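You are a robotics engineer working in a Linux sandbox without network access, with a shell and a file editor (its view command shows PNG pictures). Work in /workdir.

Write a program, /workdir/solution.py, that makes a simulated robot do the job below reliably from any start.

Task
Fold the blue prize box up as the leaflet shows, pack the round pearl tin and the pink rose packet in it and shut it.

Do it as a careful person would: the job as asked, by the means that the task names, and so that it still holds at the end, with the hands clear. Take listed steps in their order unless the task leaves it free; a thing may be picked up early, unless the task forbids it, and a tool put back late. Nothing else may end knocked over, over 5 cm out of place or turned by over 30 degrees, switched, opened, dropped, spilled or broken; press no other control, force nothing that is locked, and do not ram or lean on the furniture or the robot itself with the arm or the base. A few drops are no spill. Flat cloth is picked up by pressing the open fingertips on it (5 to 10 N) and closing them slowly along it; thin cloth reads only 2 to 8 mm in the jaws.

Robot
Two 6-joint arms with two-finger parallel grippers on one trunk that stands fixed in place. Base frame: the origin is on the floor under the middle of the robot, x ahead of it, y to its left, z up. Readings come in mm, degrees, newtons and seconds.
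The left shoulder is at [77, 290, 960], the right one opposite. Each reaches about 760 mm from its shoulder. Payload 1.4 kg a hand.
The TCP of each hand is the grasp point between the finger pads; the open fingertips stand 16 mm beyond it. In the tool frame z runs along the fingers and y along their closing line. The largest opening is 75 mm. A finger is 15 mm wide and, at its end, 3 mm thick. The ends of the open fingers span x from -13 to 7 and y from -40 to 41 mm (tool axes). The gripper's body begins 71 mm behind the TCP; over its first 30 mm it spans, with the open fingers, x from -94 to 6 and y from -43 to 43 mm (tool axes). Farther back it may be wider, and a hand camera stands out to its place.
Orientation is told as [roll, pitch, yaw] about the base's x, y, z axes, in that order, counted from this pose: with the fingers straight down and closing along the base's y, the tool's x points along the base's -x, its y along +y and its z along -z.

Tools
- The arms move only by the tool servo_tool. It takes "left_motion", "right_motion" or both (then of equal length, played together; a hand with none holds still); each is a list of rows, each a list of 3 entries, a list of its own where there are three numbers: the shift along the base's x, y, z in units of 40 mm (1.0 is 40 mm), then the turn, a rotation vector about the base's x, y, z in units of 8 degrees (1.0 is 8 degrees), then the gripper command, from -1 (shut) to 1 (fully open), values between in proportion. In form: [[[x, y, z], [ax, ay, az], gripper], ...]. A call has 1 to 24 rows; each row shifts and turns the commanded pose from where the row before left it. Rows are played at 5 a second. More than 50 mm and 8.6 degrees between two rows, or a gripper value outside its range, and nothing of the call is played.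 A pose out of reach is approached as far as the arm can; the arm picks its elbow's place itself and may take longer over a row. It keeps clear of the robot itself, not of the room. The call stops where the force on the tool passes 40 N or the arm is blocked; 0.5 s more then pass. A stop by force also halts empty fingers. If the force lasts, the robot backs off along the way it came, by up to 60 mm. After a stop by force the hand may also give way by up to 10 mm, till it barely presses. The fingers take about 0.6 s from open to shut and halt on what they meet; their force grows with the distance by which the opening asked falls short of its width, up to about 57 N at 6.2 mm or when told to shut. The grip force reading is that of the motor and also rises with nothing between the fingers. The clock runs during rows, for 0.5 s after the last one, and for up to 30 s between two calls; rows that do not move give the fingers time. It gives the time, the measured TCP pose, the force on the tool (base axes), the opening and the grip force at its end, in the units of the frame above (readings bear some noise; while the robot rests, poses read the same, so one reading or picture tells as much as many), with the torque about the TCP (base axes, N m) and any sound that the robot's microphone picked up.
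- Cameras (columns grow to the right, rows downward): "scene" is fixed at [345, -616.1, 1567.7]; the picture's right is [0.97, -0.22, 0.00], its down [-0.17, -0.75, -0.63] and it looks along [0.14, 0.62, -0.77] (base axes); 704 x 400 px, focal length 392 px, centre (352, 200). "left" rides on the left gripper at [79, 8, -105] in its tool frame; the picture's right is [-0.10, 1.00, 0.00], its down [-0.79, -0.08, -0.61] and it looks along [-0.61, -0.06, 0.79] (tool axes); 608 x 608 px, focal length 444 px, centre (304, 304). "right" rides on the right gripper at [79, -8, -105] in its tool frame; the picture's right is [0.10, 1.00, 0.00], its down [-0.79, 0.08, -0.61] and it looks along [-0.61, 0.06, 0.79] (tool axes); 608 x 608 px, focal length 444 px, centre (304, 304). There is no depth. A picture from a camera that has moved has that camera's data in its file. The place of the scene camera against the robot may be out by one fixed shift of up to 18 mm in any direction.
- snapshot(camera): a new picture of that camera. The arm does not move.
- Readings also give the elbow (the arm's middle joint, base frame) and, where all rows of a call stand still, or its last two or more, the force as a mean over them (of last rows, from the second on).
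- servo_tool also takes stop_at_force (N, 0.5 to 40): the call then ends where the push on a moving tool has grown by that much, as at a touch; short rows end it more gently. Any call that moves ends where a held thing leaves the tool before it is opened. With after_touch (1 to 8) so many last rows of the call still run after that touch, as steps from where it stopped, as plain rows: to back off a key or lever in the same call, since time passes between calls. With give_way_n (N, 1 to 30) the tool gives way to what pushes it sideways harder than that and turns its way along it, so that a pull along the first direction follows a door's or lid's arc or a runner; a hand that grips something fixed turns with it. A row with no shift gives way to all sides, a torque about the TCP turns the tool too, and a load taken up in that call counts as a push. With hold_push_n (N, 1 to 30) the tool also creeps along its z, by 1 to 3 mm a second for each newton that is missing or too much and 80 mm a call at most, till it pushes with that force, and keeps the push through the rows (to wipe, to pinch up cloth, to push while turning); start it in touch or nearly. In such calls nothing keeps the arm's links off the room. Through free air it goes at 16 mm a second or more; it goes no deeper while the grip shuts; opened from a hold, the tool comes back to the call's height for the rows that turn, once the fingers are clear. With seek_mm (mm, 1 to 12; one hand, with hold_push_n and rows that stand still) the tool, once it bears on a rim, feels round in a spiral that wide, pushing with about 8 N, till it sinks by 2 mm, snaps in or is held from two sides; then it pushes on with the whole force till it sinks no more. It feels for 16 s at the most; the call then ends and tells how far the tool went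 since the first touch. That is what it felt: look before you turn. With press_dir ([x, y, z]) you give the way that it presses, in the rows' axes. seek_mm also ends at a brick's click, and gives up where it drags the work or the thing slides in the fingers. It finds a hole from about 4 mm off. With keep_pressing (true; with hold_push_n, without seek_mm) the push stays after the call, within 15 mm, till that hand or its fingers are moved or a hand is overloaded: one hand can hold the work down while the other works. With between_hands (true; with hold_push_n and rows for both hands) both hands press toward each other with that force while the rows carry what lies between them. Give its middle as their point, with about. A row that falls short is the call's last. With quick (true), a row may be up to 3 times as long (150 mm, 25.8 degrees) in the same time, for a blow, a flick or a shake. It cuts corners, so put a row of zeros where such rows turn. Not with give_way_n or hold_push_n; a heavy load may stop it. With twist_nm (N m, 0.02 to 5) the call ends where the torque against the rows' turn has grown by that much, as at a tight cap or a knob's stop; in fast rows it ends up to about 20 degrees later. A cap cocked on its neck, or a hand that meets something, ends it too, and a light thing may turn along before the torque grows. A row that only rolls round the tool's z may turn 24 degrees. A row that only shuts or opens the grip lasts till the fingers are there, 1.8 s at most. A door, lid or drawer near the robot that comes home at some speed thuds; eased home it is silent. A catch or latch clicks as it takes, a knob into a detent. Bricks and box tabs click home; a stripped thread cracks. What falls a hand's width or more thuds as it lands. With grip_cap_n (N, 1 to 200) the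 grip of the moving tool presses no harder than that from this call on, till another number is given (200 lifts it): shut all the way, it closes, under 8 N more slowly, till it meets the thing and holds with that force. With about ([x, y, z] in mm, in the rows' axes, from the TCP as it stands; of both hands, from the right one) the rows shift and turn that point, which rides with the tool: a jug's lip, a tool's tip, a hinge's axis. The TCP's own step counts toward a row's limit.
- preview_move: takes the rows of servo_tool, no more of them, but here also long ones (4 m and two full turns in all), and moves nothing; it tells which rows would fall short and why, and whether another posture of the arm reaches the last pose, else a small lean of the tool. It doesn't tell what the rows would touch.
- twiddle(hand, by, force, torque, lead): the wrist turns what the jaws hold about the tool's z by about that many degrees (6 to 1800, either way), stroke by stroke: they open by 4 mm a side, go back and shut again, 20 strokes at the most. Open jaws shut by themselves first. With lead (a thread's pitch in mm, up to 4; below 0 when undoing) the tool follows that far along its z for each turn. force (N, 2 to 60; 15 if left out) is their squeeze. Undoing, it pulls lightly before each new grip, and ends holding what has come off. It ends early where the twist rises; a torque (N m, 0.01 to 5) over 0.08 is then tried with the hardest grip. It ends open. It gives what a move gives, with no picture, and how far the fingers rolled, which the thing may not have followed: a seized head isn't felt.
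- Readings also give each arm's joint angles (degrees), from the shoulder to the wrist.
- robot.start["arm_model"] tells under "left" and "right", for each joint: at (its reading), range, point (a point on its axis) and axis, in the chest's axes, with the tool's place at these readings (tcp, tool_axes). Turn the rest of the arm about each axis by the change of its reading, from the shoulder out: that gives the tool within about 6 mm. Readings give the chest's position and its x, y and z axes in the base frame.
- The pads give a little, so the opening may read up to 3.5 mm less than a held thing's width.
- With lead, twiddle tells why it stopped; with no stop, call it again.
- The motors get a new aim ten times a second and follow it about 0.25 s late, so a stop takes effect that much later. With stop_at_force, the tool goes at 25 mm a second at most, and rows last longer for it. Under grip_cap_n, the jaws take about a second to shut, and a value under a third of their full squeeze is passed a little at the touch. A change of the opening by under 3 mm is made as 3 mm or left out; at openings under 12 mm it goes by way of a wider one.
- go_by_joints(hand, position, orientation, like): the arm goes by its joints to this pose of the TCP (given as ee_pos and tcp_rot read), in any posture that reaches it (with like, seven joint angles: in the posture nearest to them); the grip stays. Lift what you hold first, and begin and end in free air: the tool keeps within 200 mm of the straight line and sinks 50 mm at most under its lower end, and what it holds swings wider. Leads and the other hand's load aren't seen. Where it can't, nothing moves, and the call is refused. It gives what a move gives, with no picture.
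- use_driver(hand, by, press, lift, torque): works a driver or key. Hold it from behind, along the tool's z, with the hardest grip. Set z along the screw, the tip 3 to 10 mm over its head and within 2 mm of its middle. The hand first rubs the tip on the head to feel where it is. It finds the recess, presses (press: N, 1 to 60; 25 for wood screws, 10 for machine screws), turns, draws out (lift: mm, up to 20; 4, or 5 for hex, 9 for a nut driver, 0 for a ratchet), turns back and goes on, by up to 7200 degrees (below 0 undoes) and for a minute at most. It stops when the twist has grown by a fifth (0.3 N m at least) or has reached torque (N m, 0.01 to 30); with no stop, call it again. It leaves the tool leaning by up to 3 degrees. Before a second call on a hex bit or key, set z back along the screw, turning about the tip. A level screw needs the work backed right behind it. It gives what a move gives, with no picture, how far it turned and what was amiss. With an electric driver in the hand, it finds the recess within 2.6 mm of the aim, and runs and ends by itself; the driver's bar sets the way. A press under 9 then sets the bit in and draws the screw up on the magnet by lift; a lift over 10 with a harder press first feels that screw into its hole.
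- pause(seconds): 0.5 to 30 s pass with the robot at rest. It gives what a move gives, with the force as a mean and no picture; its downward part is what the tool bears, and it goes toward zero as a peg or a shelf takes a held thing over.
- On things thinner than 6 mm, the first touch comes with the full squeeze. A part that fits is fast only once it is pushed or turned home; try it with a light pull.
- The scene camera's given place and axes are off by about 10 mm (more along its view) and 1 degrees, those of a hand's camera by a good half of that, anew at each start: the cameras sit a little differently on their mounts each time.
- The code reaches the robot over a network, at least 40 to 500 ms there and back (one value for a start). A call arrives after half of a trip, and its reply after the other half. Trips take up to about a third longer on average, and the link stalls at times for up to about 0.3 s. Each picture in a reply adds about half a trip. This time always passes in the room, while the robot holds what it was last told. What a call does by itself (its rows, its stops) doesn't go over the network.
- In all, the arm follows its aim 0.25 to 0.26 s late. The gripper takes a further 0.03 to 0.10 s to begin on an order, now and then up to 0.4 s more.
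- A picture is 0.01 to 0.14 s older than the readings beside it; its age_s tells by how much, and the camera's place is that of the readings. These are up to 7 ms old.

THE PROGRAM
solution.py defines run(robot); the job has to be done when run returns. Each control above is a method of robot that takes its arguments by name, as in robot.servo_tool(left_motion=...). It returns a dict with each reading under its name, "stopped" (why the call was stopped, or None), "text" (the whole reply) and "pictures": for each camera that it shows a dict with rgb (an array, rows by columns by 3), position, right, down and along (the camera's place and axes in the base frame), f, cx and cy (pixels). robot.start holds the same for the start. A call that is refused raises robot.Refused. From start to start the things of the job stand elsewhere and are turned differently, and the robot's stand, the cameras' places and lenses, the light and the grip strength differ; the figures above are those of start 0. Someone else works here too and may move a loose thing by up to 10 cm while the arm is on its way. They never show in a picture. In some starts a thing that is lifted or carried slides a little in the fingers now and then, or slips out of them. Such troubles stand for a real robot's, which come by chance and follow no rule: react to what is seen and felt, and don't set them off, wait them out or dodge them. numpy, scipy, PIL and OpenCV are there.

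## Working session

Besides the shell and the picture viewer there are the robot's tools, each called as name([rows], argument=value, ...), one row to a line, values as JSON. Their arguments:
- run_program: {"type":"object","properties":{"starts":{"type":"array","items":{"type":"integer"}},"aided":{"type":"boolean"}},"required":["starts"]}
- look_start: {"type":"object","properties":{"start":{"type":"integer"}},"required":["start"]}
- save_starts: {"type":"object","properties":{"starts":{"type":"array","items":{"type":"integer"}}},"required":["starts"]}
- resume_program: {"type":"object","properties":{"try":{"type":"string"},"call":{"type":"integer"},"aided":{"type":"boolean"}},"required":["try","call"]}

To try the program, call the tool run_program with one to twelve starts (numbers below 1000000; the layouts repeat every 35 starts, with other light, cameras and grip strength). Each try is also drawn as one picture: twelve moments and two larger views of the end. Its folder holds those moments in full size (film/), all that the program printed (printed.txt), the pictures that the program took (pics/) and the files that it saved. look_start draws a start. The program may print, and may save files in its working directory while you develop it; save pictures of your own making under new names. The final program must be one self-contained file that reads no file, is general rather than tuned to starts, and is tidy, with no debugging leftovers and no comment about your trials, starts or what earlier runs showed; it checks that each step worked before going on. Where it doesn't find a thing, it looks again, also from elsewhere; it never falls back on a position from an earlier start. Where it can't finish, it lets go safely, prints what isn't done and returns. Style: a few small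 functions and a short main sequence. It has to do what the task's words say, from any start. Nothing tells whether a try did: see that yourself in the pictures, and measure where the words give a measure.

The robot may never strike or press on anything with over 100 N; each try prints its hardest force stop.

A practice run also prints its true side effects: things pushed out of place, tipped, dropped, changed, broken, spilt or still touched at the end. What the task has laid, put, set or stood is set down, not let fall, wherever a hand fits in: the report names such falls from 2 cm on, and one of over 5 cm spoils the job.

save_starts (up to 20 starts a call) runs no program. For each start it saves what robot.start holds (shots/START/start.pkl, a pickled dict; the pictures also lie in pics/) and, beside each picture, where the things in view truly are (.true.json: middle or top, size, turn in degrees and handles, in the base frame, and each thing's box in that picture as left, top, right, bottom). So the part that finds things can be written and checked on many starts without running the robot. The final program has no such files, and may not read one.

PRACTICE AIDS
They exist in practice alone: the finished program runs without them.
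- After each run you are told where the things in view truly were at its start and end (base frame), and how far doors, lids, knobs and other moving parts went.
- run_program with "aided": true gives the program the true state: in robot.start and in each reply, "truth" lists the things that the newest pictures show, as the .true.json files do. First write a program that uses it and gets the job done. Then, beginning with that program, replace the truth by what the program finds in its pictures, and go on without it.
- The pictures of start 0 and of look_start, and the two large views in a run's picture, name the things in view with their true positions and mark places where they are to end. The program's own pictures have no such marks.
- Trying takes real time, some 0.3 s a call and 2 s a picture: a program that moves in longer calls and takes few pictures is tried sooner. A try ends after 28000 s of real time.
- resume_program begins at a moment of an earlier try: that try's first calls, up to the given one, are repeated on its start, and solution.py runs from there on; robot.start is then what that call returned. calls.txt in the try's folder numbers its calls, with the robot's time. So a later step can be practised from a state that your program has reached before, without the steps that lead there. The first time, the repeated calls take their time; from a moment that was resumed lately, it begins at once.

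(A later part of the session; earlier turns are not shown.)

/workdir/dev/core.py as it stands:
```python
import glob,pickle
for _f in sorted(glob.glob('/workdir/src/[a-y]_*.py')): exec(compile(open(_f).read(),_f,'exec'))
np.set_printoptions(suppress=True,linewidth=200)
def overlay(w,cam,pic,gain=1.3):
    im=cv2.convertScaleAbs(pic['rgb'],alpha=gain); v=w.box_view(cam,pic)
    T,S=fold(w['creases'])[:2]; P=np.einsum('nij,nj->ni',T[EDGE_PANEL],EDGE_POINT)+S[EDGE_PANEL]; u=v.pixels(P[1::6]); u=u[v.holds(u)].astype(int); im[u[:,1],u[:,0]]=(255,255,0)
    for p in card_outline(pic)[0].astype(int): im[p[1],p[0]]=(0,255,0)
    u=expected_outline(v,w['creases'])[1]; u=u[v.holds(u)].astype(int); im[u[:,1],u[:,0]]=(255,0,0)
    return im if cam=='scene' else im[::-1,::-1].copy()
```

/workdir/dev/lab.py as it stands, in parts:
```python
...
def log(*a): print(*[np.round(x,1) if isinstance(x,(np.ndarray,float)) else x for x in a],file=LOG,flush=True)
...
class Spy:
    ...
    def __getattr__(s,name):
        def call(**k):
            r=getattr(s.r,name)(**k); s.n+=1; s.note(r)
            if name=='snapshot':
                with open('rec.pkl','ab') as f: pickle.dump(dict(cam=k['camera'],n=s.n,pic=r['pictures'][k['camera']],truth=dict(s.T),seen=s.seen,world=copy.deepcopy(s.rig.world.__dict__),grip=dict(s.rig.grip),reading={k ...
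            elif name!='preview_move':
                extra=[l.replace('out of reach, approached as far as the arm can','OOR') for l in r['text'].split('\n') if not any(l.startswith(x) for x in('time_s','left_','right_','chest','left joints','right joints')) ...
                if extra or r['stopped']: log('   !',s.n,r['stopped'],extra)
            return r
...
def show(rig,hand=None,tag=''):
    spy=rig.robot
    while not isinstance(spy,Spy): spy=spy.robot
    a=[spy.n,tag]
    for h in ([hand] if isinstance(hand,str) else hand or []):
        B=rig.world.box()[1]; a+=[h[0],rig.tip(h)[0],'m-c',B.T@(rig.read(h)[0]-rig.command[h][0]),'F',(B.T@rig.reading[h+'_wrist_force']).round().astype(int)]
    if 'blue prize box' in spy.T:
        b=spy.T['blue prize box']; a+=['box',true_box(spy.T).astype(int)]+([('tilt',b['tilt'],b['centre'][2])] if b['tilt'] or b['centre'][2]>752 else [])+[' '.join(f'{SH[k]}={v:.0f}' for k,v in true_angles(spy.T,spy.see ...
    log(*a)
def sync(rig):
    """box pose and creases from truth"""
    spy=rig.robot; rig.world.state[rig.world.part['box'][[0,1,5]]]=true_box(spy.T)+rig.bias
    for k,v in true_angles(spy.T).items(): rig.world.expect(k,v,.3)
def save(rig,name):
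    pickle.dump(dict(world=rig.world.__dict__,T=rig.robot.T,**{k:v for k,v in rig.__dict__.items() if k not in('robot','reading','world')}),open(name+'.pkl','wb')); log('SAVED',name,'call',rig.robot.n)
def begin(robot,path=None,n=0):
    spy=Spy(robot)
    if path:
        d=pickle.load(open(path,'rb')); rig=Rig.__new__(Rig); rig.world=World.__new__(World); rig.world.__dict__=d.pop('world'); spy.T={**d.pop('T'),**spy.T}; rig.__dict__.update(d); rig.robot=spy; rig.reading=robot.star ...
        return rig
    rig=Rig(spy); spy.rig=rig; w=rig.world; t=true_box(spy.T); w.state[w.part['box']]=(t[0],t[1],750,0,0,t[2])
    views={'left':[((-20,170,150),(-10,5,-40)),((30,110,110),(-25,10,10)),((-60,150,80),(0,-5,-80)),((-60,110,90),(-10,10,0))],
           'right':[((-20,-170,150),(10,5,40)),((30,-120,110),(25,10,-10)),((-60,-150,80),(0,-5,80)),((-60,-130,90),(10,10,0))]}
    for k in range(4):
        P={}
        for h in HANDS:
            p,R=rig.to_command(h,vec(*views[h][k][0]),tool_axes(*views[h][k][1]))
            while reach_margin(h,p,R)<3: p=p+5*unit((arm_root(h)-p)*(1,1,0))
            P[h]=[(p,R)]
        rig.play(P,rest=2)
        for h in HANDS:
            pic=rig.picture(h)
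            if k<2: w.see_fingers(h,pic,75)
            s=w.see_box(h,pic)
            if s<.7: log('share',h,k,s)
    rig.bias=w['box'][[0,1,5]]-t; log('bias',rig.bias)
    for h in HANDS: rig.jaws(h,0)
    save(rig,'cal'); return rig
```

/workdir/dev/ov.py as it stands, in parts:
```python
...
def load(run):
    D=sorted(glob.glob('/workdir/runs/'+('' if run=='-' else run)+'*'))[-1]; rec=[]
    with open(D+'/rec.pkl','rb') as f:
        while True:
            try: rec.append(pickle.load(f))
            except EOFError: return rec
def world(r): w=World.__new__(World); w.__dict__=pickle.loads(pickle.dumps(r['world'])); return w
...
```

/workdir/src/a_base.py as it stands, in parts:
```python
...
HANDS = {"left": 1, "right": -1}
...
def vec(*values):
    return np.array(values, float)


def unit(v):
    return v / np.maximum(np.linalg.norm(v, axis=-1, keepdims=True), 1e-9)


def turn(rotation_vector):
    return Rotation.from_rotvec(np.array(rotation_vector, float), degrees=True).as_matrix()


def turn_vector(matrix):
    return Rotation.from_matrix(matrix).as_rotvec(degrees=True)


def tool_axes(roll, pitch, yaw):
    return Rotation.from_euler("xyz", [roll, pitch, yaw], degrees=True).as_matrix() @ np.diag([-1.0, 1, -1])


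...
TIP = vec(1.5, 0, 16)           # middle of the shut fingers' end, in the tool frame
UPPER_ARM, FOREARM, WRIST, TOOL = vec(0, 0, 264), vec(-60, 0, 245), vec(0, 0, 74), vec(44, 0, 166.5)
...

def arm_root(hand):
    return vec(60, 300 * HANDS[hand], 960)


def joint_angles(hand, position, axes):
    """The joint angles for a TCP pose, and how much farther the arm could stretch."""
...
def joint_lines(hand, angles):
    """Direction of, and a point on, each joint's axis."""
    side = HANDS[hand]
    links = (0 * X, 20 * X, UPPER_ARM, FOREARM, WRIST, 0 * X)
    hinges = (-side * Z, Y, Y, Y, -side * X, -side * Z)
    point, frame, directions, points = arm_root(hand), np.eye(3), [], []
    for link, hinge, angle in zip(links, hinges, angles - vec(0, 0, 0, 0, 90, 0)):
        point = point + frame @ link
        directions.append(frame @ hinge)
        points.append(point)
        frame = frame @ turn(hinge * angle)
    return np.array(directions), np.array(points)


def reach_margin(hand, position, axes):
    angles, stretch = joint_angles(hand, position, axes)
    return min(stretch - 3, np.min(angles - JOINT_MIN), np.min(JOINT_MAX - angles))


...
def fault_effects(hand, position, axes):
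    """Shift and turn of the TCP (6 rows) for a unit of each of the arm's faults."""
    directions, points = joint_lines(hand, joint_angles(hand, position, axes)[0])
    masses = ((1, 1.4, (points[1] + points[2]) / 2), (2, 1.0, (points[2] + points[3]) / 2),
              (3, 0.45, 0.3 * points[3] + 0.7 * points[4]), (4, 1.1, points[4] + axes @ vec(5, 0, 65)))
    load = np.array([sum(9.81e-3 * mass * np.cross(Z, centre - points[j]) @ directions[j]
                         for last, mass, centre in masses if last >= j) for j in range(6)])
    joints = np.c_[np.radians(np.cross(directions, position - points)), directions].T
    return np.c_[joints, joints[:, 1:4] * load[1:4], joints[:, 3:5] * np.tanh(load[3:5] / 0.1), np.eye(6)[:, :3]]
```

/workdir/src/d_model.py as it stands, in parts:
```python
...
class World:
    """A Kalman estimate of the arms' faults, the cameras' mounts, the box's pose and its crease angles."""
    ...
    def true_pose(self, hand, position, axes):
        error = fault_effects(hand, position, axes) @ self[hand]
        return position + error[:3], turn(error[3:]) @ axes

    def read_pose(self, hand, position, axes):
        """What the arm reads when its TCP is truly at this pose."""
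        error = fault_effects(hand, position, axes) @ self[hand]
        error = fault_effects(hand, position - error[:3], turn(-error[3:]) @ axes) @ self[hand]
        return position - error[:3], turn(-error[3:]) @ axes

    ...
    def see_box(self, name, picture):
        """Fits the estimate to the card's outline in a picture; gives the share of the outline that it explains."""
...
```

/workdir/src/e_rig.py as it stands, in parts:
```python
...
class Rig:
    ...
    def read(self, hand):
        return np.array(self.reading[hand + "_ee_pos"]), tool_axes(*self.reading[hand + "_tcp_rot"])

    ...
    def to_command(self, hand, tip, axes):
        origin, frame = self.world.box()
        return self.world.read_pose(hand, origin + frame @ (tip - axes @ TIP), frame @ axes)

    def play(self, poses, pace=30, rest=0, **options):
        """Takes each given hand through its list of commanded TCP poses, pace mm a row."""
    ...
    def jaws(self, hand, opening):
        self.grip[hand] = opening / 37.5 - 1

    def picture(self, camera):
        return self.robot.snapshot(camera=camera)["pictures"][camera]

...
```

View /workdir/start0/pics/000_scene.png

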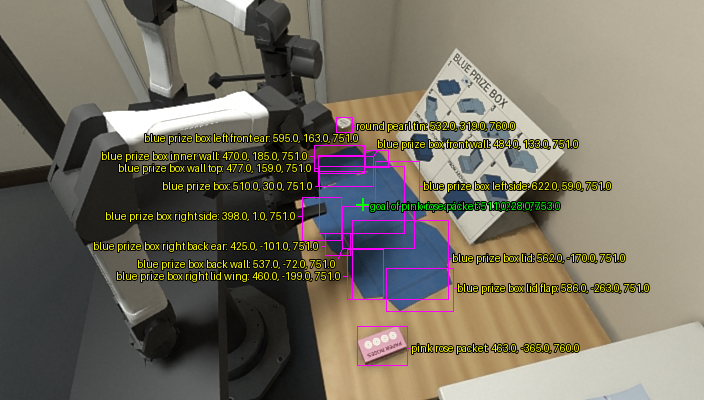

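```bash
cd /workdir; ls shots/15 shots/15/pics; cat shots/15/pics/*scene.true.json | python3 -c "
import json,sys
d=json.load(sys.stdin)
for t in (d if isinstance(d,list) else d.get('things',d)): print(json.dumps(t)[:420])
"; ls runs/009_start15 runs/009_start15/film
```

```text
shots/15:
pics
start.pkl

shots/15/pics:
000_left.json
000_left.png
000_left.true.json
000_right.json
000_right.png
000_right.true.json
000_scene.json
000_scene.png
000_scene.true.json
{"name": "blue prize box", "centre": [461.0, -76.0, 751.0], "size": [183.0, 163.0, 3.0], "yaw": -175.0, "tilt": 0, "foot_top_z": [750.0, 753.0], "box": [308, 209, 385, 278]}
{"name": "round pearl tin", "centre": [360.0, 229.0, 760.0], "size": [50.0, 50.0, 20.0], "yaw": 10.0, "tilt": 0, "foot_top_z": [750.0, 769.0], "box": [329, 349, 352, 374]}
{"name": "blue prize box inside", "top": [461.0, -78.0, 753.0], "size": [156.0, 126.0], "yaw": -175.0}
{"name": "pink rose packet", "centre": [588.0, -475.0, 760.0], "size": [90.0, 45.0, 20.0], "yaw": -86.0, "tilt": 0, "foot_top_z": [750.0, 770.0], "box": [353, 112, 376, 139]}
{"name": "blue prize box right back ear", "centre": [355.0, -191.0, 751.0], "handles": [[361.0, -211.0, 751.0]], "moves": "turns", "axis": [-1.0, -0.09, 0.0], "pivot": [352.0, -164.0, 751.0], "now": 0.0, "shut_open": [90.0, 0.0]}
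{"name": "blue prize box right front ear", "centre": [337.0, 21.0, 751.0], "handles": [[339.0, 44.0, 751.0]], "moves": "turns", "axis": [1.0, 0.09, 0.0], "pivot": [338.0, -8.0, 751.0], "now": -0.0, "shut_open": [90.0, 0.0], "box": [372, 277, 396, 302]}
{"name": "blue prize box right lid wing", "centre": [375.0, -294.0, 751.0], "handles": [[362.0, -306.0, 751.0]], "moves": "turns", "axis": [-0.09, 1.0, 0.0], "pivot": [393.0, -289.0, 751.0], "now": 0.0, "shut_open": [90.0, 0.0]}
{"name": "blue prize box right side", "centre": [346.0, -86.0, 751.0], "moves": "turns", "axis": [-0.09, 1.0, 0.0], "pivot": [370.0, -84.0, 751.0], "now": 0.0, "shut_open": [90.0, 0.0], "box": [378, 254, 397, 281]}
{"name": "blue prize box back wall", "centre": [470.0, -181.0, 751.0], "moves": "turns", "axis": [-1.0, -0.09, 0.0], "pivot": [468.0, -157.0, 751.0], "now": -0.0, "shut_open": [90.0, 0.0], "box": [329, 195, 376, 219]}
{"name": "blue prize box lid", "centre": [479.0, -281.0, 751.0], "moves": "turns", "axis": [-1.0, -0.09, 0.0], "pivot": [473.0, -205.0, 751.0], "now": 0.0, "shut_open": [90.0, 0.0], "box": [336, 156, 391, 205]}
{"name": "blue prize box wall top", "centre": [449.0, 57.0, 751.0], "moves": "turns", "axis": [1.0, 0.09, 0.0], "pivot": [450.0, 53.0, 751.0], "now": -0.0, "shut_open": [90.0, 0.0], "box": [301, 275, 370, 296]}
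{"name": "blue prize box inner wall", "centre": [447.0, 84.0, 751.0], "handles": [[446.0, 99.0, 751.0]], "moves": "turns", "axis": [1.0, 0.09, 0.0], "pivot": [449.0, 60.0, 751.0], "now": 0.0, "shut_open": [90.0, 0.0], "box": [296, 277, 370, 313]}
{"name": "blue prize box front wall", "centre": [452.0, 30.0, 751.0], "moves": "turns", "axis": [1.0, 0.09, 0.0], "pivot": [454.0, 5.0, 751.0], "now": -0.0, "shut_open": [90.0, 0.0], "box": [300, 258, 377, 295]}
{"name": "blue prize box lid flap", "centre": [488.0, -377.0, 751.0], "handles": [[489.0, -389.0, 751.0]], "moves": "turns", "axis": [-1.0, -0.09, 0.0], "pivot": [486.0, -357.0, 751.0], "now": 0.0, "shut_open": [90.0, 0.0], "box": [355, 148, 396, 166]}
{"name": "blue prize box left back ear", "centre": [585.0, -170.0, 751.0], "handles": [[578.0, -192.0, 751.0]], "moves": "turns", "axis": [-1.0, -0.09, 0.0], "pivot": [584.0, -143.0, 751.0], "now": 0.0, "shut_open": [90.0, 0.0], "box": [313, 191, 334, 210]}
{"name": "blue prize box left lid wing", "centre": [585.0, -275.0, 751.0], "handles": [[599.0, -285.0, 751.0]], "moves": "turns", "axis": [0.09, -1.0, 0.0], "pivot": [566.0, -274.0, 751.0], "now": 0.0, "shut_open": [90.0, 0.0], "box": [329, 158, 352, 194]}
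runs/009_start15:
cal.pkl
calls.txt
film
film.png
log.txt
pics
printed.txt
rec.pkl
solution.py

runs/009_start15/film:
00_0s.png
01_7s.png
02_17s.png
03_24s.png
04_29s.png
05_35s.png
06_47s.png
07_53s.png
08_58s.png
09_64s.png
10_71s.png
11_71s.png
```

```bash
cd /workdir; cat >> dev/lab.py <<'E'
class Abort(Exception): pass
def lean(tilt,toward,yaw):
    """hand whose body leans by tilt toward the compass direction (deg, box frame)"""
    d=vec(np.cos(np.radians(toward)),np.sin(np.radians(toward)),0)
    return turn(np.cross(Z,d)*tilt)@tool_axes(0,0,yaw)
def G(rig,hand,*path,tag='',**k):
    ok=rig.go(hand,*path,**k); show(rig,hand,tag)
    if not ok and not rig.reading['stopped']: raise Abort()
    return ok
def guarded(f):
    def run(robot):
        try: f(robot)
        except Abort: log('ABORT')
    return run
E
cat > solution.py <<'E'
import sys; sys.path.insert(0,'/workdir/dev')
from lab import *
@guarded
def run(robot):
    g=begin(robot,'/workdir/runs/009_start15/cal.pkl',12)
    RR=lean(10,-90,0); RL=lambda t:lean(t,90,0)
    G(g,'right',((-112,-50,30),RR),((-112,-50,3),RR),rest=2); G(g,'right',((-112,-50,-25),RR),rest=1)
    o=40; g.jaws('left',o)
    P=lambda y,z,t:(vec(-110,y,z)-RL(t)[:,1]*o/2,RL(t))
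    G(g,'left',P(150,40,12),P(150,10,12),rest=1)
    G(g,'left',P(150,-2,12),rest=1)
    for y in(140,132,126): G(g,'left',P(y,0,12),rest=1,pace=6)
    g.picture('left')
    for y,z,t in((126,6,12),(126,12,14),(125,18,18),(122,24,24),(118,28,30),(110,30,30),(100,32,30),(90,34,20)):
        G(g,'left',P(y,z,t),pace=4)
    g.picture('left')
    G(g,'left',P(150,34,20),pace=10,tag='rel')
    G(g,'left',P(150,34,20),rest=22,tag='later')
    g.picture('left'); save(g,'a')
E
```

```text
(no output)
```

resume_program(try="009_start15", call=12, aided=true)

```text
start 15: the program ran to its end; ended at 47 s after 20 calls; force stops 0; side effects: prize box right side is still touched; picture: runs/011_start15/film.png
truly, at the start (base frame, mm): blue prize box middle [461.0, -76.0, 751.0], turned -175.0 degrees; round pearl tin middle [360.0, 229.0, 760.0], turned 10.0 degrees; blue prize box inside top [461.0, -78.0, 753.0], turned -175.0 degrees; pink rose packet middle [588.0, -475.0, 760.0], turned -86.0 degrees; blue prize box right back ear middle [355.0, -191.0, 751.0], turned to 0.0 degrees (shut 90.0, open 0.0); blue prize box right front ear middle [337.0, 21.0, 751.0], turned to -0.0 degrees (shut 90.0, open 0.0); blue prize box right lid wing middle [375.0, -294.0, 751.0], turned to 0.0 degrees (shut 90.0, open 0.0); blue prize box right side middle [346.0, -86.0, 751.0], turned to 0.0 degrees (shut 90.0, open 0.0); blue prize box back wall middle [470.0, -181.0, 751.0], turned to -0.0 degrees (shut 90.0, open 0.0); blue prize box lid middle [479.0, -281.0, 751.0], turned to 0.0 degrees (shut 90.0, open 0.0); blue prize box wall top middle [449.0, 57.0, 751.0], turned to -0.0 degrees (shut 90.0, open 0.0); blue prize box inner wall middle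 [447.0, 84.0, 751.0], turned to 0.0 degrees (shut 90.0, open 0.0); blue prize box front wall middle [452.0, 30.0, 751.0], turned to -0.0 degrees (shut 90.0, open 0.0); blue prize box lid flap middle [488.0, -377.0, 751.0], turned to 0.0 degrees (shut 90.0, open 0.0); blue prize box left back ear middle [585.0, -170.0, 751.0], turned to 0.0 degrees (shut 90.0, open 0.0); blue prize box left lid wing middle [585.0, -275.0, 751.0], turned to 0.0 degrees (shut 90.0, open 0.0)
truly, at the end (base frame, mm): blue prize box middle [461.0, -76.0, 751.0], turned -175.0 degrees; round pearl tin middle [360.0, 229.0, 760.0], turned 10.0 degrees; blue prize box inside top [461.0, -77.0, 753.0], turned -175.0 degrees; pink rose packet middle [588.0, -475.0, 760.0], turned -86.0 degrees; blue prize box right back ear middle [355.0, -191.0, 752.0], turned to 0.1 degrees (shut 90.0, open 0.0); blue prize box right side middle [346.0, -86.0, 751.0], turned to 0.0 degrees (shut 90.0, open 0.0); blue prize box right front ear middle [337.0, 21.0, 752.0], turned to 1.1 degrees (shut 90.0, open 0.0); blue prize box wall top middle [449.0, 57.0, 752.0], turned to -0.0 degrees (shut 90.0, open 0.0); blue prize box back wall middle [471.0, -181.0, 751.0], turned to 0.1 degrees (shut 90.0, open 0.0); blue prize box inner wall middle [447.0, 84.0, 752.0], turned to -0.0 degrees (shut 90.0, open 0.0); blue prize box front wall middle [452.0, 30.0, 752.0], turned to -0.0 degrees (shut 90.0, open 0.0); blue prize box right lid wing middle [375.0, -294.0, 751.0], turned to 0.0 degrees (shut 90.0, open 0.0); blue prize box lid middle [479.0, -281.0, 752.0], turned to -0.1 degrees (shut 90.0, open 0.0); blue prize box left back ear middle [585.0, -170.0, 752.0], turned to 0.0 degrees (shut 90.0,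 open 0.0); blue prize box left side middle [576.0, -66.0, 752.0], turned to -0.0 degrees (shut 90.0, open 0.0); blue prize box left front ear middle [567.0, 42.0, 752.0], turned to -0.0 degrees (shut 90.0, open 0.0)
truly, parts that move: blue prize box right back ear turns from 90 (shut) to 0 (open) degrees: 0 at the start, 0 to 0.1 on the way, 0.1 at the end; blue prize box right front ear turns from 90 (shut) to 0 (open) degrees: -0 at the start, -0 to 2.4 on the way, 1.1 at the end; blue prize box right lid wing turns from 90 (shut) to 0 (open) degrees: 0 at the start, 0 to 0 on the way, 0 at the end; blue prize box right side turns from 90 (shut) to 0 (open) degrees: 0 at the start, 0 to 0 on the way, 0 at the end; blue prize box back wall turns from 90 (shut) to 0 (open) degrees: -0 at the start, -0 to 0.1 on the way, 0.1 at the end; blue prize box lid turns from 90 (shut) to 0 (open) degrees: 0 at the start, -0.1 to 0 on the way, -0.1 at the end; blue prize box wall top turns from 90 (shut) to 0 (open) degrees: -0 at the start, -0 to -0 on the way, -0 at the end; blue prize box inner wall turns from 90 (shut) to 0 (open) degrees: 0 at the start, 0 to 0 on the way, -0 at the end
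```

```bash
cd /workdir; bash dev/L; cd dev; python3 ov.py - 3 0.7 raw
```

```text
13 r [-110.6 -49.3 6.5] m-c [1.3 0.6 3.5] F [-1 0 1] box [461 -76 5] 
14 r [-110.2 -48.9 0.8] m-c [ 1.7 0.9 25.9] F [ 3 -1 14] box [461 -76 5] 
15 l [-108.9 130.8 17.4] m-c [1.1 0.4 3.4] F [0 0 1] box [461 -76 5] 
16 l [-109.3 131.3 5.3] m-c [0.7 0.8 3.3] F [0 1 4] box [461 -76 5] 
17 l [-109.9 123.8 4.9] m-c [0.1 3.2 0.8] F [-5 7 3] box [461 -76 5] 
18 l [-110.1 117.6 5.1] m-c [0.1 5. 1. ] F [-1 2 2] box [461 -76 5] 
19 l [-110. 115.7 4.8] m-c [0.4 9.1 0.5] F [-5 7 2] box [461 -76 5] 
21 l [-109.8 115.6 6.3] m-c [ 0.6 8.9 -4.1] F [-1 3 -1] box [461 -76 5] NFE=1
22 l [-111.3 116. 10.3] m-c [-0.9 8.8 -6.7] F [ 2 -2 -2] box [461 -76 5] NFE=2
23 l [-110.4 106.8 20.7] m-c [-0.4 0.7 -3.5] F [-2 0 0] box [461 -76 5] NFE=1
24 l [-110.9 104.9 29.1] m-c [-0.9 1. -3. ] F [ 6 -6 -3] box [461 -76 5] NFE=1
25 l [-112.3 101.8 34.6] m-c [-2.2 0.9 -3.4] F [ 4 -2 0] box [461 -76 5] NFE=1
26 l [-111.1 95.3 37.8] m-c [-1. 2.5 -2.3] F [-2 1 1] box [461 -76 5] NFE=1
27 l [-109.6 83.1 43.4] m-c [0.3 0.5 1.4] F [ 2 -1 0] box [461 -76 5] NFE=1
28 l [-109.7 72.4 42.6] m-c [0.3 1.4 1.8] F [-2 2 0] box [461 -76 5] NFE=1
30 rel l [-111.4 131.3 38.1] m-c [-1.4 -0.1 -2.8] F [ 2 -2 -2] box [461 -76 5] NFE=1
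31 later l [-111.6 131.3 37.9] m-c [-1.6 -0. -3. ] F [ 1 -2 0] box [461 -76 5] NFE=1
SAVED a call 32
```

View /workdir/pics/a.png

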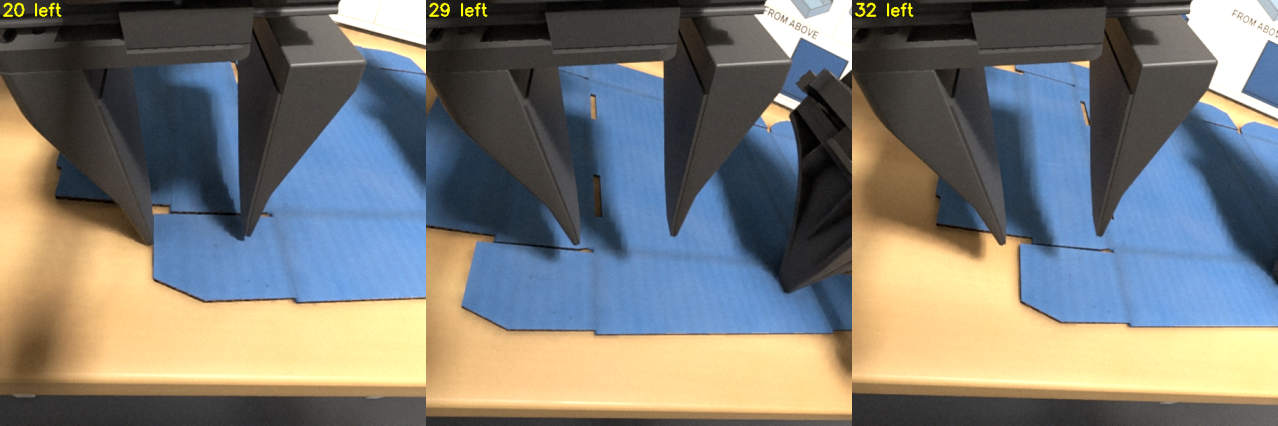

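```bash
cd /workdir; cat > solution.py <<'E'
import sys; sys.path.insert(0,'/workdir/dev')
from lab import *
@guarded
def run(robot):
    g=begin(robot,'/workdir/runs/009_start15/cal.pkl',12)
    R={'left':lean(10,90,0),'right':lean(10,-90,0)}; at={'left':vec(0,110,0),'right':vec(0,-200,0)}
    def both(d,**k):
        g.play({h:[g.to_command(h,at[h]+d,R[h])] for h in HANDS},**k); show(g,list(HANDS))
    both(30*Z); both(3*Z,rest=1); both(-12*Z,rest=1)
    both(vec(-50,0,-12),pace=15); both(vec(-115,0,-12),pace=15); both(vec(-112,0,60))
    sync(g)
    RR=lean(10,-90,0); RL=lambda t:lean(t,90,0)
    G(g,'right',((-60,-100,30),RR),((-60,-100,3),RR),rest=2); G(g,'right',((-60,-100,-25),RR),rest=1)
    G(g,'left',((-115,170,50),RL(20)),rest=1); g.picture('left'); g.picture('scene')
    save(g,'a')
E
```

```text
(no output)
```

resume_program(try="009_start15", call=12, aided=true)

```text
start 15: the program ran to its end; ended at 32 s after 11 calls; force stops 0; side effects: prize box back is still touched; picture: runs/012_start15/film.png
truly, at the start (base frame, mm): blue prize box middle [461.0, -76.0, 751.0], turned -175.0 degrees; round pearl tin middle [360.0, 229.0, 760.0], turned 10.0 degrees; blue prize box inside top [461.0, -78.0, 753.0], turned -175.0 degrees; pink rose packet middle [588.0, -475.0, 760.0], turned -86.0 degrees; blue prize box right back ear middle [355.0, -191.0, 751.0], turned to 0.0 degrees (shut 90.0, open 0.0); blue prize box right front ear middle [337.0, 21.0, 751.0], turned to -0.0 degrees (shut 90.0, open 0.0); blue prize box right lid wing middle [375.0, -294.0, 751.0], turned to 0.0 degrees (shut 90.0, open 0.0); blue prize box right side middle [346.0, -86.0, 751.0], turned to 0.0 degrees (shut 90.0, open 0.0);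 blue prize box back wall middle [470.0, -181.0, 751.0], turned to -0.0 degrees (shut 90.0, open 0.0); blue prize box lid middle [479.0, -281.0, 751.0], turned to 0.0 degrees (shut 90.0, open 0.0); blue prize box wall top middle [449.0, 57.0, 751.0], turned to -0.0 degrees (shut 90.0, open 0.0); blue prize box inner wall middle [447.0, 84.0, 751.0], turned to 0.0 degrees (shut 90.0, open 0.0); blue prize box front wall middle [452.0, 30.0, 751.0], turned to -0.0 degrees (shut 90.0, open 0.0); blue prize box lid flap middle [488.0, -377.0, 751.0], turned to 0.0 degrees (shut 90.0, open 0.0); blue prize box left back ear middle [585.0, -170.0, 751.0], turned to 0.0 degrees (shut 90.0, open 0.0); blue prize box left lid wing middle [585.0, -275.0, 751.0], turned to 0.0 degrees (shut 90.0, open 0.0)
truly, at the end (base frame, mm): blue prize box middle [396.0, -87.0, 751.0], turned -175.0 degrees; round pearl tin middle [360.0, 229.0, 760.0], turned 10.0 degrees; blue prize box inside top [396.0, -88.0, 753.0], turned -175.0 degrees; pink rose packet middle [588.0, -475.0, 760.0], turned -86.0 degrees; blue prize box back wall middle [406.0, -192.0, 751.0], turned to 0.0 degrees (shut 90.0, open 0.0); blue prize box right back ear middle [291.0, -202.0, 752.0], turned to 0.1 degrees (shut 90.0, open 0.0); blue prize box right front ear middle [271.0, 9.0, 752.0], turned to 0.1 degrees (shut 90.0, open 0.0); blue prize box right lid wing middle [311.0, -305.0, 752.0], turned to 0.1 degrees (shut 90.0, open 0.0); blue prize box right side middle [281.0, -98.0, 752.0], turned to 0.1 degrees (shut 90.0, open 0.0); blue prize box lid middle [416.0, -292.0, 751.0], turned to 0.0 degrees (shut 90.0, open 0.0); blue prize box inner wall middle [381.0, 73.0, 752.0], turned to 0.0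 degrees (shut 90.0, open 0.0); blue prize box wall top middle [384.0, 46.0, 752.0], turned to 0.2 degrees (shut 90.0, open 0.0); blue prize box front wall middle [386.0, 19.0, 752.0], turned to -0.0 degrees (shut 90.0, open 0.0); blue prize box left back ear middle [521.0, -180.0, 752.0], turned to 0.0 degrees (shut 90.0, open 0.0); blue prize box left lid wing middle [521.0, -285.0, 752.0], turned to 0.1 degrees (shut 90.0, open 0.0); blue prize box left side middle [511.0, -75.0, 752.0], turned to 0.0 degrees (shut 90.0, open 0.0)
truly, parts that move: blue prize box right back ear turns from 90 (shut) to 0 (open) degrees: 0 at the start, 0 to 0.1 on the way, 0.1 at the end; blue prize box right front ear turns from 90 (shut) to 0 (open) degrees: -0 at the start, -0 to 0.1 on the way, 0.1 at the end; blue prize box right lid wing turns from 90 (shut) to 0 (open) degrees: 0 at the start, 0 to 0.1 on the way, 0.1 at the end; blue prize box right side turns from 90 (shut) to 0 (open) degrees: 0 at the start, 0 to 0.1 on the way, 0.1 at the end; blue prize box back wall turns from 90 (shut) to 0 (open) degrees: -0 at the start, -0.1 to -0 on the way, 0 at the end; blue prize box lid turns from 90 (shut) to 0 (open) degrees: 0 at the start, 0 to 0.1 on the way, 0 at the end; blue prize box wall top turns from 90 (shut) to 0 (open) degrees: -0 at the start, -0 to 0.2 on the way, 0.2 at the end; blue prize box inner wall turns from 90 (shut) to 0 (open) degrees: 0 at the start, 0 to 0 on the way, 0 at the end
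```

```bash
cd /workdir; bash dev/L; cd dev; python3 ov.py - 3 0.7 raw
```

```text
13 l [ -2. 109.1 30.5] m-c [-2.1 -0.9 0.6] F [ 8 -6 -2] r [ -1. -199.5 32.1] m-c [-1. 0.5 2. ] F [-11 2 1] box [461 -76 5] 
14 l [ -0.1 108.8 5. ] m-c [-0.3 -1.2 2.1] F [-3 2 2] r [ 1.2 -198.3 3.4] m-c [1.2 1.7 0.4] F [ 7 0 -1] box [461 -76 5] 
15 l [ -0.1 109. 2.1] m-c [-0.3 -1. 14.3] F [-3 1 5] r [ 1.6 -198.6 0.2] m-c [ 1.5 1.4 12.2] F [-1 1 5] box [461 -76 5] 
16 l [-23.3 102.7 3.6] m-c [25.3 -7.2 17.2] F [ 8 -3 3] r [ -21.4 -201.4 1.3] m-c [27.3 -1.2 13.8] F [5 0 3] box [444 -80 5] 
17 l [-84.5 96.7 4.1] m-c [ 28.7 -13.1 18. ] F [ 8 -3 4] r [ -74.7 -203. 0.8] m-c [38.5 -2.7 13.5] F [8 0 4] box [398 -87 6] 
18 l [-110.3 113. 57.1] m-c [ 1.7 2.8 -2.8] F [ 2 -1 -2] r [-112.7 -198. 58.5] m-c [-0.7 1.8 -1.6] F [ 0 0 -2] box [396 -87 5] 
19 r [-60. -98.9 5.2] m-c [-0.1 0.9 2.1] F [ 1 -2 0] box [396 -87 5] 
20 r [-58.9 -98.4 -0.3] m-c [ 1.1 1.5 24.9] F [-4 -2 17] box [396 -87 5] 
21 l [-114.5 172. 48.5] m-c [ 0.5 1.9 -1.4] F [ 3 -1 -1] box [396 -87 5] 
SAVED a call 23
```

```bash
cd /workdir; python3 - <<'E'
import re
s=open('dev/lab.py').read()
s=s.replace("""    a=[spy.n,tag]
""","""    a=[spy.n,tag]
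    with open('moves.pkl','ab') as f: pickle.dump(dict(n=spy.n,cmd=dict(rig.command),reading={k:v for k,v in rig.reading.items() if k not in('pictures','truth')}),f)
""")
open('dev/lab.py','w').write(s)
E
cat > solution.py <<'E'
import sys; sys.path.insert(0,'/workdir/dev')
from lab import *
@guarded
def run(robot):
    g=begin(robot,'/workdir/runs/009_start15/cal.pkl',12)
    RR=lean(10,-90,0); RL=lambda t:lean(t,90,0)
    G(g,'right',((-112,-50,30),RR),((-112,-50,3),RR),rest=2); G(g,'right',((-112,-50,-25),RR),rest=1)
    o=40; g.jaws('left',o)
    P=lambda y,z,t:(vec(-110,y,z)-RL(t)[:,1]*o/2,RL(t))
    G(g,'left',P(150,40,12),P(150,10,12),rest=1)
    G(g,'left',P(150,-2,12),rest=1)
    for y in(132,120,108): G(g,'left',P(y,0,15),rest=1,pace=6)
    g.picture('left')
    for y,z,t in((108,6,16),(108,12,18),(108,18,20),(108,24,24),(108,28,30),(105,32,30),(95,34,30),(80,34,20),(65,34,10),(45,30,0)):
        G(g,'left',P(y,z,t),pace=4)
    g.picture('left')
    G(g,'left',P(150,34,20),pace=10,tag='rel')
    G(g,'left',P(150,34,20),rest=22,tag='later')
    g.picture('left'); save(g,'a')
E
```

```text
(no output)
```

resume_program(try="009_start15", call=12, aided=true)

```text
start 15: the program ran to its end; ended at 42 s after 18 calls; force stops 0; side effects: prize box right side is still touched; picture: runs/013_start15/film.png
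truly, at the start (base frame, mm): blue prize box middle [461.0, -76.0, 751.0], turned -175.0 degrees; round pearl tin middle [360.0, 229.0, 760.0], turned 10.0 degrees; blue prize box inside top [461.0, -78.0, 753.0], turned -175.0 degrees; pink rose packet middle [588.0, -475.0, 760.0], turned -86.0 degrees; blue prize box right back ear middle [355.0, -191.0, 751.0], turned to 0.0 degrees (shut 90.0, open 0.0); blue prize box right front ear middle [337.0, 21.0, 751.0], turned to -0.0 degrees (shut 90.0, open 0.0); blue prize box right lid wing middle [375.0, -294.0, 751.0], turned to 0.0 degrees (shut 90.0, open 0.0); blue prize box right side middle [346.0, -86.0, 751.0], turned to 0.0 degrees (shut 90.0, open 0.0); blue prize box back wall middle [470.0, -181.0, 751.0], turned to -0.0 degrees (shut 90.0, open 0.0); blue prize box lid middle [479.0, -281.0, 751.0], turned to 0.0 degrees (shut 90.0, open 0.0); blue prize box wall top middle [449.0, 57.0, 751.0], turned to -0.0 degrees (shut 90.0, open 0.0); blue prize box inner wall middle [447.0, 84.0, 751.0], turned to 0.0 degrees (shut 90.0, open 0.0); blue prize box front wall middle [452.0, 30.0, 751.0], turned to -0.0 degrees (shut 90.0, open 0.0); blue prize box lid flap middle [488.0, -377.0, 751.0], turned to 0.0 degrees (shut 90.0, open 0.0); blue prize box left back ear middle [585.0, -170.0, 751.0], turned to 0.0 degrees (shut 90.0, open 0.0); blue prize box left lid wing middle [585.0, -275.0, 751.0], turned to 0.0 degrees (shut 90.0, open 0.0)
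truly, at the end (base frame, mm): blue prize box middle [461.0, -76.0, 751.0], turned -175.0 degrees; round pearl tin middle [360.0, 229.0, 760.0], turned 10.0 degrees; blue prize box inside top [461.0, -77.0, 753.0], turned -175.0 degrees; pink rose packet middle [588.0, -475.0, 760.0], turned -86.0 degrees; blue prize box right back ear middle [355.0, -191.0, 752.0], turned to 0.1 degrees (shut 90.0, open 0.0); blue prize box right side middle [346.0, -86.0, 751.0], turned to 0.0 degrees (shut 90.0, open 0.0); blue prize box right front ear middle [337.0, 21.0, 752.0], turned to 0.0 degrees (shut 90.0, open 0.0); blue prize box back wall middle [471.0, -181.0, 751.0], turned to 0.1 degrees (shut 90.0, open 0.0); blue prize box front wall middle [452.0, 30.0, 752.0], turned to -0.0 degrees (shut 90.0, open 0.0); blue prize box wall top middle [449.0, 57.0, 752.0], turned to -0.0 degrees (shut 90.0, open 0.0); blue prize box right lid wing middle [375.0, -294.0, 751.0], turned to 0.0 degrees (shut 90.0, open 0.0); blue prize box inner wall middle [447.0, 84.0, 752.0], turned to -0.0 degrees (shut 90.0, open 0.0); blue prize box lid middle [479.0, -281.0, 752.0], turned to -0.1 degrees (shut 90.0, open 0.0); blue prize box left back ear middle [585.0, -170.0, 752.0], turned to 0.0 degrees (shut 90.0, open 0.0); blue prize box left side middle [576.0, -65.0, 752.0], turned to -0.0 degrees (shut 90.0, open 0.0); blue prize box left front ear middle [567.0, 42.0, 752.0], turned to -0.0 degrees (shut 90.0, open 0.0)
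truly, parts that move: blue prize box right back ear turns from 90 (shut) to 0 (open) degrees: 0 at the start, 0 to 0.1 on the way, 0.1 at the end; blue prize box right front ear turns from 90 (shut) to 0 (open) degrees: -0 at the start, -0 to 12 on the way, 0 at the end; blue prize box right lid wing turns from 90 (shut) to 0 (open) degrees: 0 at the start, 0 to 0 on the way, 0 at the end; blue prize box right side turns from 90 (shut) to 0 (open) degrees: 0 at the start, 0 to 0 on the way, 0 at the end; blue prize box back wall turns from 90 (shut) to 0 (open) degrees: -0 at the start, -0 to 0.1 on the way, 0.1 at the end; blue prize box lid turns from 90 (shut) to 0 (open) degrees: 0 at the start, -0.1 to 0 on the way, -0.1 at the end; blue prize box wall top turns from 90 (shut) to 0 (open) degrees: -0 at the start, -0 to -0 on the way, -0 at the end; blue prize box inner wall turns from 90 (shut) to 0 (open) degrees: 0 at the start, 0 to 0 on the way, -0 at the end
```

```bash
cd /workdir; bash dev/L; cd dev; python3 ov.py - 3 0.7 raw; cat > kp.py <<'E'
from core import *
import sys
D=sorted(glob.glob('/workdir/runs/*'))[-1]; M=[]
with open(D+'/moves.pkl','rb') as f:
    while True:
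        try: M.append(pickle.load(f))
        except EOFError: break
A=[];B=[]
for m in M:
  for h in HANDS:
    r=m['reading']; p,R=np.array(r[h+'_ee_pos']),tool_axes(*r[h+'_tcp_rot']); q=joint_angles(h,p,R)[0]; qc=joint_angles(h,*m['cmd'][h])[0]
    d,o=joint_lines(h,q); tau=np.cross(d,p-o)@r[h+'_wrist_force']/1000+d@r[h+'_moment']
    A.append(q-qc);B.append(tau)
    if h=='left': print(m['n'],(q-qc).round(2),tau.round(2))
A=np.radians(A);B=np.array(B); k=(A*B).sum(0)/(A*A).sum(0); print(k,(B-A*k).std(0))
E
python3 kp.py
```

```text
13 r [-110.6 -49.3 6.5] m-c [1.3 0.6 3.5] F [-1 0 1] box [461 -76 5] 
14 r [-110.2 -48.9 0.8] m-c [ 1.7 0.9 25.9] F [ 3 -1 14] box [461 -76 5] 
15 l [-108.9 130.8 17.4] m-c [1.1 0.4 3.4] F [0 0 1] box [461 -76 5] 
16 l [-109.3 131.3 5.3] m-c [0.7 0.8 3.3] F [0 1 4] box [461 -76 5] 
17 l [-107.9 116.3 6.3] m-c [2.1 3.4 1.3] F [-1 3 1] box [461 -76 5] 
18 l [-107.7 115.2 5.7] m-c [ 2.8 14.1 0.6] F [-2 5 3] box [461 -76 5] 
19 l [-107.5 114.4 4.7] m-c [ 3.6 24.9 -0.6] F [-1 8 4] box [461 -76 5] 
21 l [-107.2 114.2 5.4] m-c [ 3.9 24.3 -6.3] F [3 2 1] box [461 -76 5] 
22 l [-107.2 114.4 6.7] m-c [ 3.8 24.1 -11.7] F [ 4 1 -1] box [461 -76 5] 
23 l [-107.3 114.5 12.9] m-c [ 3.8 23.9 -12.2] F [ 4 2 -1] box [461 -76 5] NFE=6
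24 l [-107.5 114.1 19.3] m-c [ 3.5 23.1 -12.8] F [ 3 2 -1] box [461 -76 5] NFE=10
25 l [-107.8 114.7 23.8] m-c [ 3.3 22.8 -14. ] F [ 5 0 -3] box [461 -76 5] NFE=12
26 l [-110.9 95.8 34.6] m-c [-0.6 7.7 -7.3] F [ 0 0 -1] box [461 -76 5] 
27 l [-109.5 81.5 42.4] m-c [ 0.5 3.8 -1.5] F [0 0 0] box [461 -76 5] 
28 l [-109. 62.3 42.6] m-c [1. 1.2 1.8] F [-3 3 2] box [461 -76 5] 
29 l [-109.3 45.9 38.3] m-c [0.7 0.6 0.9] F [-6 7 1] box [461 -76 5] 
 ! 30 None ['left hand OOR: row 3 (row 3: the arm would meet the other arm; short by 3.0 mm and 1.0 degrees)']
30 l [-109. 40.6 37.5] m-c [0. 0. 0.] F [-1 2 1] box [461 -76 5] 
ABORT
13 [ 0.08 -0.07 -0.07  0.1   0.31 -0.19] [ 0.42 -0.44 -0.36 -0.08 -0.2   0.05]
14 [ 0.07 -0.06 -0.08  0.11  0.31 -0.21] [-0.02 -0.12 -0.1  -0.01  0.05  0.01]
15 [-0.15 -0.55 -0.    0.27 -0.07 -0.29] [-0.14 -0.15 -0.06  0.03  0.04 -0.04]
16 [-0.18 -0.5  -0.04  0.48 -0.12 -0.31] [-0.27 -1.43 -0.66  0.06  0.1  -0.02]
17 [-0.28 -0.44  0.2   0.28  0.7  -0.21] [-0.22  0.19  0.93  0.68  0.1  -0.14]
18 [-0.94 -0.85  0.7   1.55  1.88 -0.83] [-0.84 -0.38  1.1   0.99  0.28 -0.22]
19 [-1.49 -1.08  0.99  3.08  3.23 -1.54] [-1.64 -0.39  1.43  1.32  0.65 -0.35]
21 [-1.24  0.08  0.24  3.2   3.81 -1.6 ] [-1.4  -0.47 -0.59 -0.21  0.63 -0.08]
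22 [-1.06  0.7   0.41  2.48  4.29 -1.44] [-1.63 -0.08 -0.74 -0.5   0.82 -0.08]
23 [-1.14  0.85  0.12  2.89  4.18 -1.43] [-1.59  0.13 -0.37 -0.28  0.8  -0.11]
24 [-1.07  0.55  0.54  2.4   4.31 -1.41] [-1.41  0.08 -0.36 -0.25  0.73 -0.12]
25 [-1.12  0.44  0.62  2.55  4.46 -1.27] [-1.58  0.24 -1.08 -0.87  0.99 -0.08]
26 [-0.23  0.34  0.59  0.42  1.48 -0.36] [-0.08  0.52  0.38  0.13  0.2  -0.03]
27 [-0.24 -0.26  0.57 -0.13  0.51 -0.34] [ 0.07 -0.01  0.15  0.1   0.   -0.03]
28 [-0.3  -0.34  0.21 -0.03 -0.31 -0.24] [ 0.46 -0.08  1.02  0.79 -0.29 -0.13]
29 [-0.1  -0.35  0.39 -0.33  0.02 -0.15] [ 0.47  1.09  2.97  2.09 -0.19 -0.38]
30 [0. 0. 0. 0. 0. 0.] [-0.08  0.02  0.45  0.39 -0.01 -0.08]
[70.86951855 69.23565196 81.50564544  9.23493853 11.47379407  6.04433837] [0.2825391  0.50994343 0.75486792 0.5941058  0.09473601 0.09234431]
```

```bash
cd /workdir; python3 - <<'E'
s=open('src/a_base.py').read()
s=s.replace('''    """Direction of, and a point on, each joint's axis."""''','''    """Direction of, and a point on, each joint's axis, and the TCP's pose."""''')
s=s.replace('''    return np.array(directions), np.array(points)
''','''    axes = frame @ np.diag([-1.0, 1, 1]) @ np.diag([-1.0, 1, 1])
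    return np.array(directions), np.array(points), (point + axes @ TOOL, axes)
''')
s=s.replace("directions, points = joint_lines(","directions, points, _ = joint_lines(")
open('src/a_base.py','w').write(s)
E
cd dev; sed -i 's/d,o=joint_lines/d,o,_=joint_lines/' body.py kp.py; python3 - <<'E'
from core import *
for h in HANDS:
    p,R=vec(400,100*HANDS[h],800),tool_axes(10,20,30)
    q=joint_angles(h,p,R)[0]; P,A=joint_lines(h,q)[2]; print(P,(A.T@R).round(3))
E
```

```text
[400. 100. 800.] [[ 1. -0. -0.]
 [ 0.  1. -0.]
 [ 0.  0.  1.]]
[ 400. -100.  800.] [[ 1.  0.  0.]
 [ 0.  1.  0.]
 [-0. -0.  1.]]
```

```bash
cd /workdir; python3 - <<'E'
s=open('src/a_base.py').read()
s=s.replace('''    axes = frame @ np.diag([-1.0, 1, 1]) @ np.diag([-1.0, 1, 1])
    return np.array(directions), np.array(points), (point + axes @ TOOL, axes)
''','''    return np.array(directions), np.array(points), (point + frame @ TOOL, frame)
''')
s=s.replace('''

def arm_root''','''
STIFFNESS = np.radians(vec(80, 80, 80, 10, 10, 10))     # N m a degree
STICKING = vec(0.2, 0.4, 0.45, 0.3, 0.3, 0.3)           # how far each joint trails its command


def arm_root''',1)
open('src/a_base.py','w').write(s)
E
cat > src/e_rig.py <<'E'
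# ---------------------------------------------------------------- moving

class Aim:
    """Where a hand's fingertips are to be in the box's frame, how wide apart, and what force they are to exert."""

    def __init__(self, tip, axes, opening=0.0, push=(0, 0, 0)):
        self.tip, self.axes, self.opening, self.push = np.array(tip, float), axes, opening, np.array(push, float)

    def towards(self, other, share):
        return Aim(self.tip + share * (other.tip - self.tip),
                   turn(share * turn_vector(other.axes @ self.axes.T)) @ self.axes,
                   self.opening + share * (other.opening - self.opening), self.push + share * (other.push - self.push))

    def placed(self, origin, frame):
        return Aim(origin + frame @ self.tip, frame @ self.axes, self.opening, frame @ self.push)

    def but(self, shift=0, **changes):
        return Aim(**{**vars(self), "tip": self.tip + shift, **changes})


class Rig:
    """The robot, moved by the true places of its fingertips."""

    def __init__(self, robot):
        self.robot, self.reading, self.world = robot, robot.start, World(robot.start)
        self.command, self.aim, self.lead = {}, {}, {}
        for hand in HANDS:
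            self.settle(hand, 75)

    def settle(self, hand, opening):
        """Takes the place where a hand has come to rest as its aim."""
        position, axes = self.world.true_pose(hand, *self.read(hand))
        self.command[hand], self.lead[hand] = self.read(hand), np.zeros(6)
        self.aim[hand] = Aim(position + axes @ TIP, axes, opening)

    def read(self, hand):
        return np.array(self.reading[hand + "_ee_pos"]), tool_axes(*self.reading[hand + "_tcp_rot"])

    def in_box(self, aim):
        origin, frame = self.world.box()
        return aim.placed(-frame.T @ origin, frame.T)

    def state(self, hand):
        """Where a hand truly is in the box's frame, with its force as the give of its joints tells it."""
        (position, axes), angles = self.world.true_pose(hand, *self.read(hand)), joint_angles(hand, *self.read(hand))[0]
        give = (joint_angles(hand, *self.command[hand])[0] - angles - self.lead[hand]) / STICKING
        push = np.linalg.lstsq(give_per_newton(hand, angles) / STICKING[:, None], give, rcond=None)[0]
        return self.in_box(Aim(position + axes @ TIP, axes, self.reading[hand + "_opening"], push))

    def angles_for(self, hand, aim):
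        return joint_angles(hand, *self.world.read_pose(hand, aim.tip - aim.axes @ TIP, aim.axes))[0]

    def steps(self, paths, pace, rest):
        """Each hand's path cut into one aim a row, in the base frame."""
        steps = {hand: [self.aim[hand]] for hand in paths}
        for stage in zip(*paths.values()):
            legs = [(steps[hand][-1], aim.placed(*self.world.box())) for hand, aim in zip(paths, stage)]
            count = int(max(max(np.linalg.norm(b.tip - a.tip) / pace, np.linalg.norm(b.push - a.push) / 4,
                                np.linalg.norm(turn_vector(b.axes @ a.axes.T)) / 6) for a, b in legs)) + 1
            for hand, (a, b) in zip(paths, legs):
                steps[hand] += [a.towards(b, (k + 1) / count) for k in range(count)]
        return {hand: aims + aims[-1:] * rest for hand, aims in steps.items()}

    def commands(self, hand, aims):
        """The poses to command so that the soft, sticking joints bring the hand to these aims."""
        angles, poses = [self.angles_for(hand, aim) for aim in aims], [self.command[hand]]
        for aim, before, now in zip(aims[1:], angles, angles[1:]):
            self.lead[hand] = np.clip(self.lead[hand] + 2 * (now - before), -STICKING, STICKING)
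            poses.append(joint_lines(hand, now + self.lead[hand] + give_per_newton(hand, now) @ aim.push)[2])
        return poses

    def move(self, paths, pace=30, rest=0, **options):
        """Takes each given hand through its list of aims, pace mm a row; tells whether they went all the way."""
        steps, rows = self.steps(paths, pace, rest), {hand: [] for hand in paths}
        poses = {hand: self.commands(hand, aims) for hand, aims in steps.items()}
        moves = {hand: np.array([((b[0] - a[0]) / 40, turn_vector(b[1] @ a[1].T) / 8) for a, b in zip(way, way[1:])])
                 for hand, way in poses.items()}
        parts = np.max([np.linalg.norm(way, axis=2) / (1.2, 1.05) for way in moves.values()], axis=(0, 2)) // 1 + 1
        for hand in paths:
            for (shift, spin), aim, count in zip(moves[hand], steps[hand][1:], parts.astype(int)):
                rows[hand] += [[(shift / count).tolist(), (spin / count).tolist(), aim.opening / 37.5 - 1]] * count
        for first in range(0, len(rows[hand]), 24):
            self.reading = self.robot.servo_tool(**{hand + "_motion": rows[hand][first:first + 24] for hand in rows},
                                                 **options)
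            if self.reading["stopped"] or "out of reach" in self.reading["text"]:
                for hand in paths:
                    self.settle(hand, steps[hand][-1].opening)
                return False
        for hand in paths:
            self.command[hand], self.aim[hand] = poses[hand][-1], steps[hand][-1]
        return True

    def go(self, hand, *aims, **options):
        return self.move({hand: aims}, **options)

    def picture(self, camera):
        return self.robot.snapshot(camera=camera)["pictures"][camera]

    def look(self, camera):
        return self.world.see_box(camera, self.picture(camera))


E
python3 - <<'E'
s=open('/workdir/src/a_base.py').read()
s=s.replace('''def reach_margin''','''def give_per_newton(hand, angles):
    """How far each joint's command must lead it for the fingertips to push along x, y or z."""
    directions, points, (position, axes) = joint_lines(hand, angles)
    return np.cross(directions, position + axes @ TIP - points) / 1000 / STIFFNESS[:, None]


def reach_margin''')
open('/workdir/src/a_base.py','w').write(s)
s=open('/workdir/dev/lab.py').read()
s=s.replace("grip=dict(s.rig.grip),","")
s=s.replace("""        B=rig.world.box()[1]; a+=[h[0],rig.tip(h)[0],'m-c',B.T@(rig.read(h)[0]-rig.command[h][0]),'F',(B.T@rig.reading[h+'_wrist_force']).round().astype(int)]""",
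"""        st=rig.state(h); a+=[h[0],st.tip,'err',st.tip-rig.in_box(rig.aim[h]).tip,'push',st.push]+(['o',st.opening] if abs(st.opening-rig.aim[h].opening)>1 else [])""")
s=s.replace("cmd=dict(rig.command),","cmd=dict(rig.command),lead=dict(rig.lead),")
s=s.replace("""    pickle.dump(dict(world=rig.world.__dict__,T=rig.robot.T,**{k:v for k,v in rig.__dict__.items() if k not in('robot','reading','world')})""","""    pickle.dump(dict(world=rig.world.__dict__,T=rig.robot.T,**{k:v for k,v in rig.__dict__.items() if k not in('robot','reading','world')})""")
s=s.replace("""            p,R=rig.to_command(h,vec(*views[h][k][0]),tool_axes(*views[h][k][1]))
            while reach_margin(h,p,R)<3: p=p+5*unit((arm_root(h)-p)*(1,1,0))
            P[h]=[(p,R)]
        rig.play(P,rest=2)""","""            a=Aim(views[h][k][0],tool_axes(*views[h][k][1]),75).placed(*w.box())
            while reach_margin(h,a.tip-a.axes@TIP,a.axes)<8: a.tip+=5*unit((arm_root(h)-a.tip)*(1,1,0))
            P[h]=[rig.in_box(a)]
        rig.move(P,rest=2)""").replace("    for h in HANDS: rig.jaws(h,0)\n","")
open('/workdir/dev/lab.py','w').write(s)
E
cat > solution.py <<'E'
import sys; sys.path.insert(0,'/workdir/dev')
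from lab import *
@guarded
def run(robot):
    g=begin(robot)
    RR=lean(20,-90,0); RL=lambda t:lean(t,90,0)
    G(g,'right',Aim((-112,-70,30),RR),Aim((-112,-70,3),RR),rest=1); G(g,'right',Aim((-112,-70,2),RR,push=(0,3,-14)),rest=1)
    o=50
    P=lambda y,z,t,f=(0,0,0):Aim(vec(-110,y,z)-RL(t)[:,1]*o/2,RL(t),o,f)
    G(g,'left',P(150,40,15),P(150,10,15),rest=1)
    G(g,'left',P(146,1,15,(0,0,-2)),rest=1)
    G(g,'left',P(138,1,15,(0,-2,-2)),P(138,1,15,(0,-6,-1)),rest=1); save(g,'a')
    def arc(a,N,t,r=60,lift=1):
        d=vec(0,np.cos(np.radians(a)),np.sin(np.radians(a))); n=np.cross(X,d); return P(78+r*d[1],1+r*d[2],t,-N*d+lift*n)
    G(g,'left',*[arc(a,6,15) for a in (3,10,20,30,40)],pace=30)
    g.picture('left')
    G(g,'left',arc(40,0,15,66,0),arc(40,0,15,100,0),tag='rel')
    G(g,'left',arc(40,0,15,100,0),rest=20,tag='later')
    g.picture('left'); save(g,'b')
E
```

```text
(no output)
```

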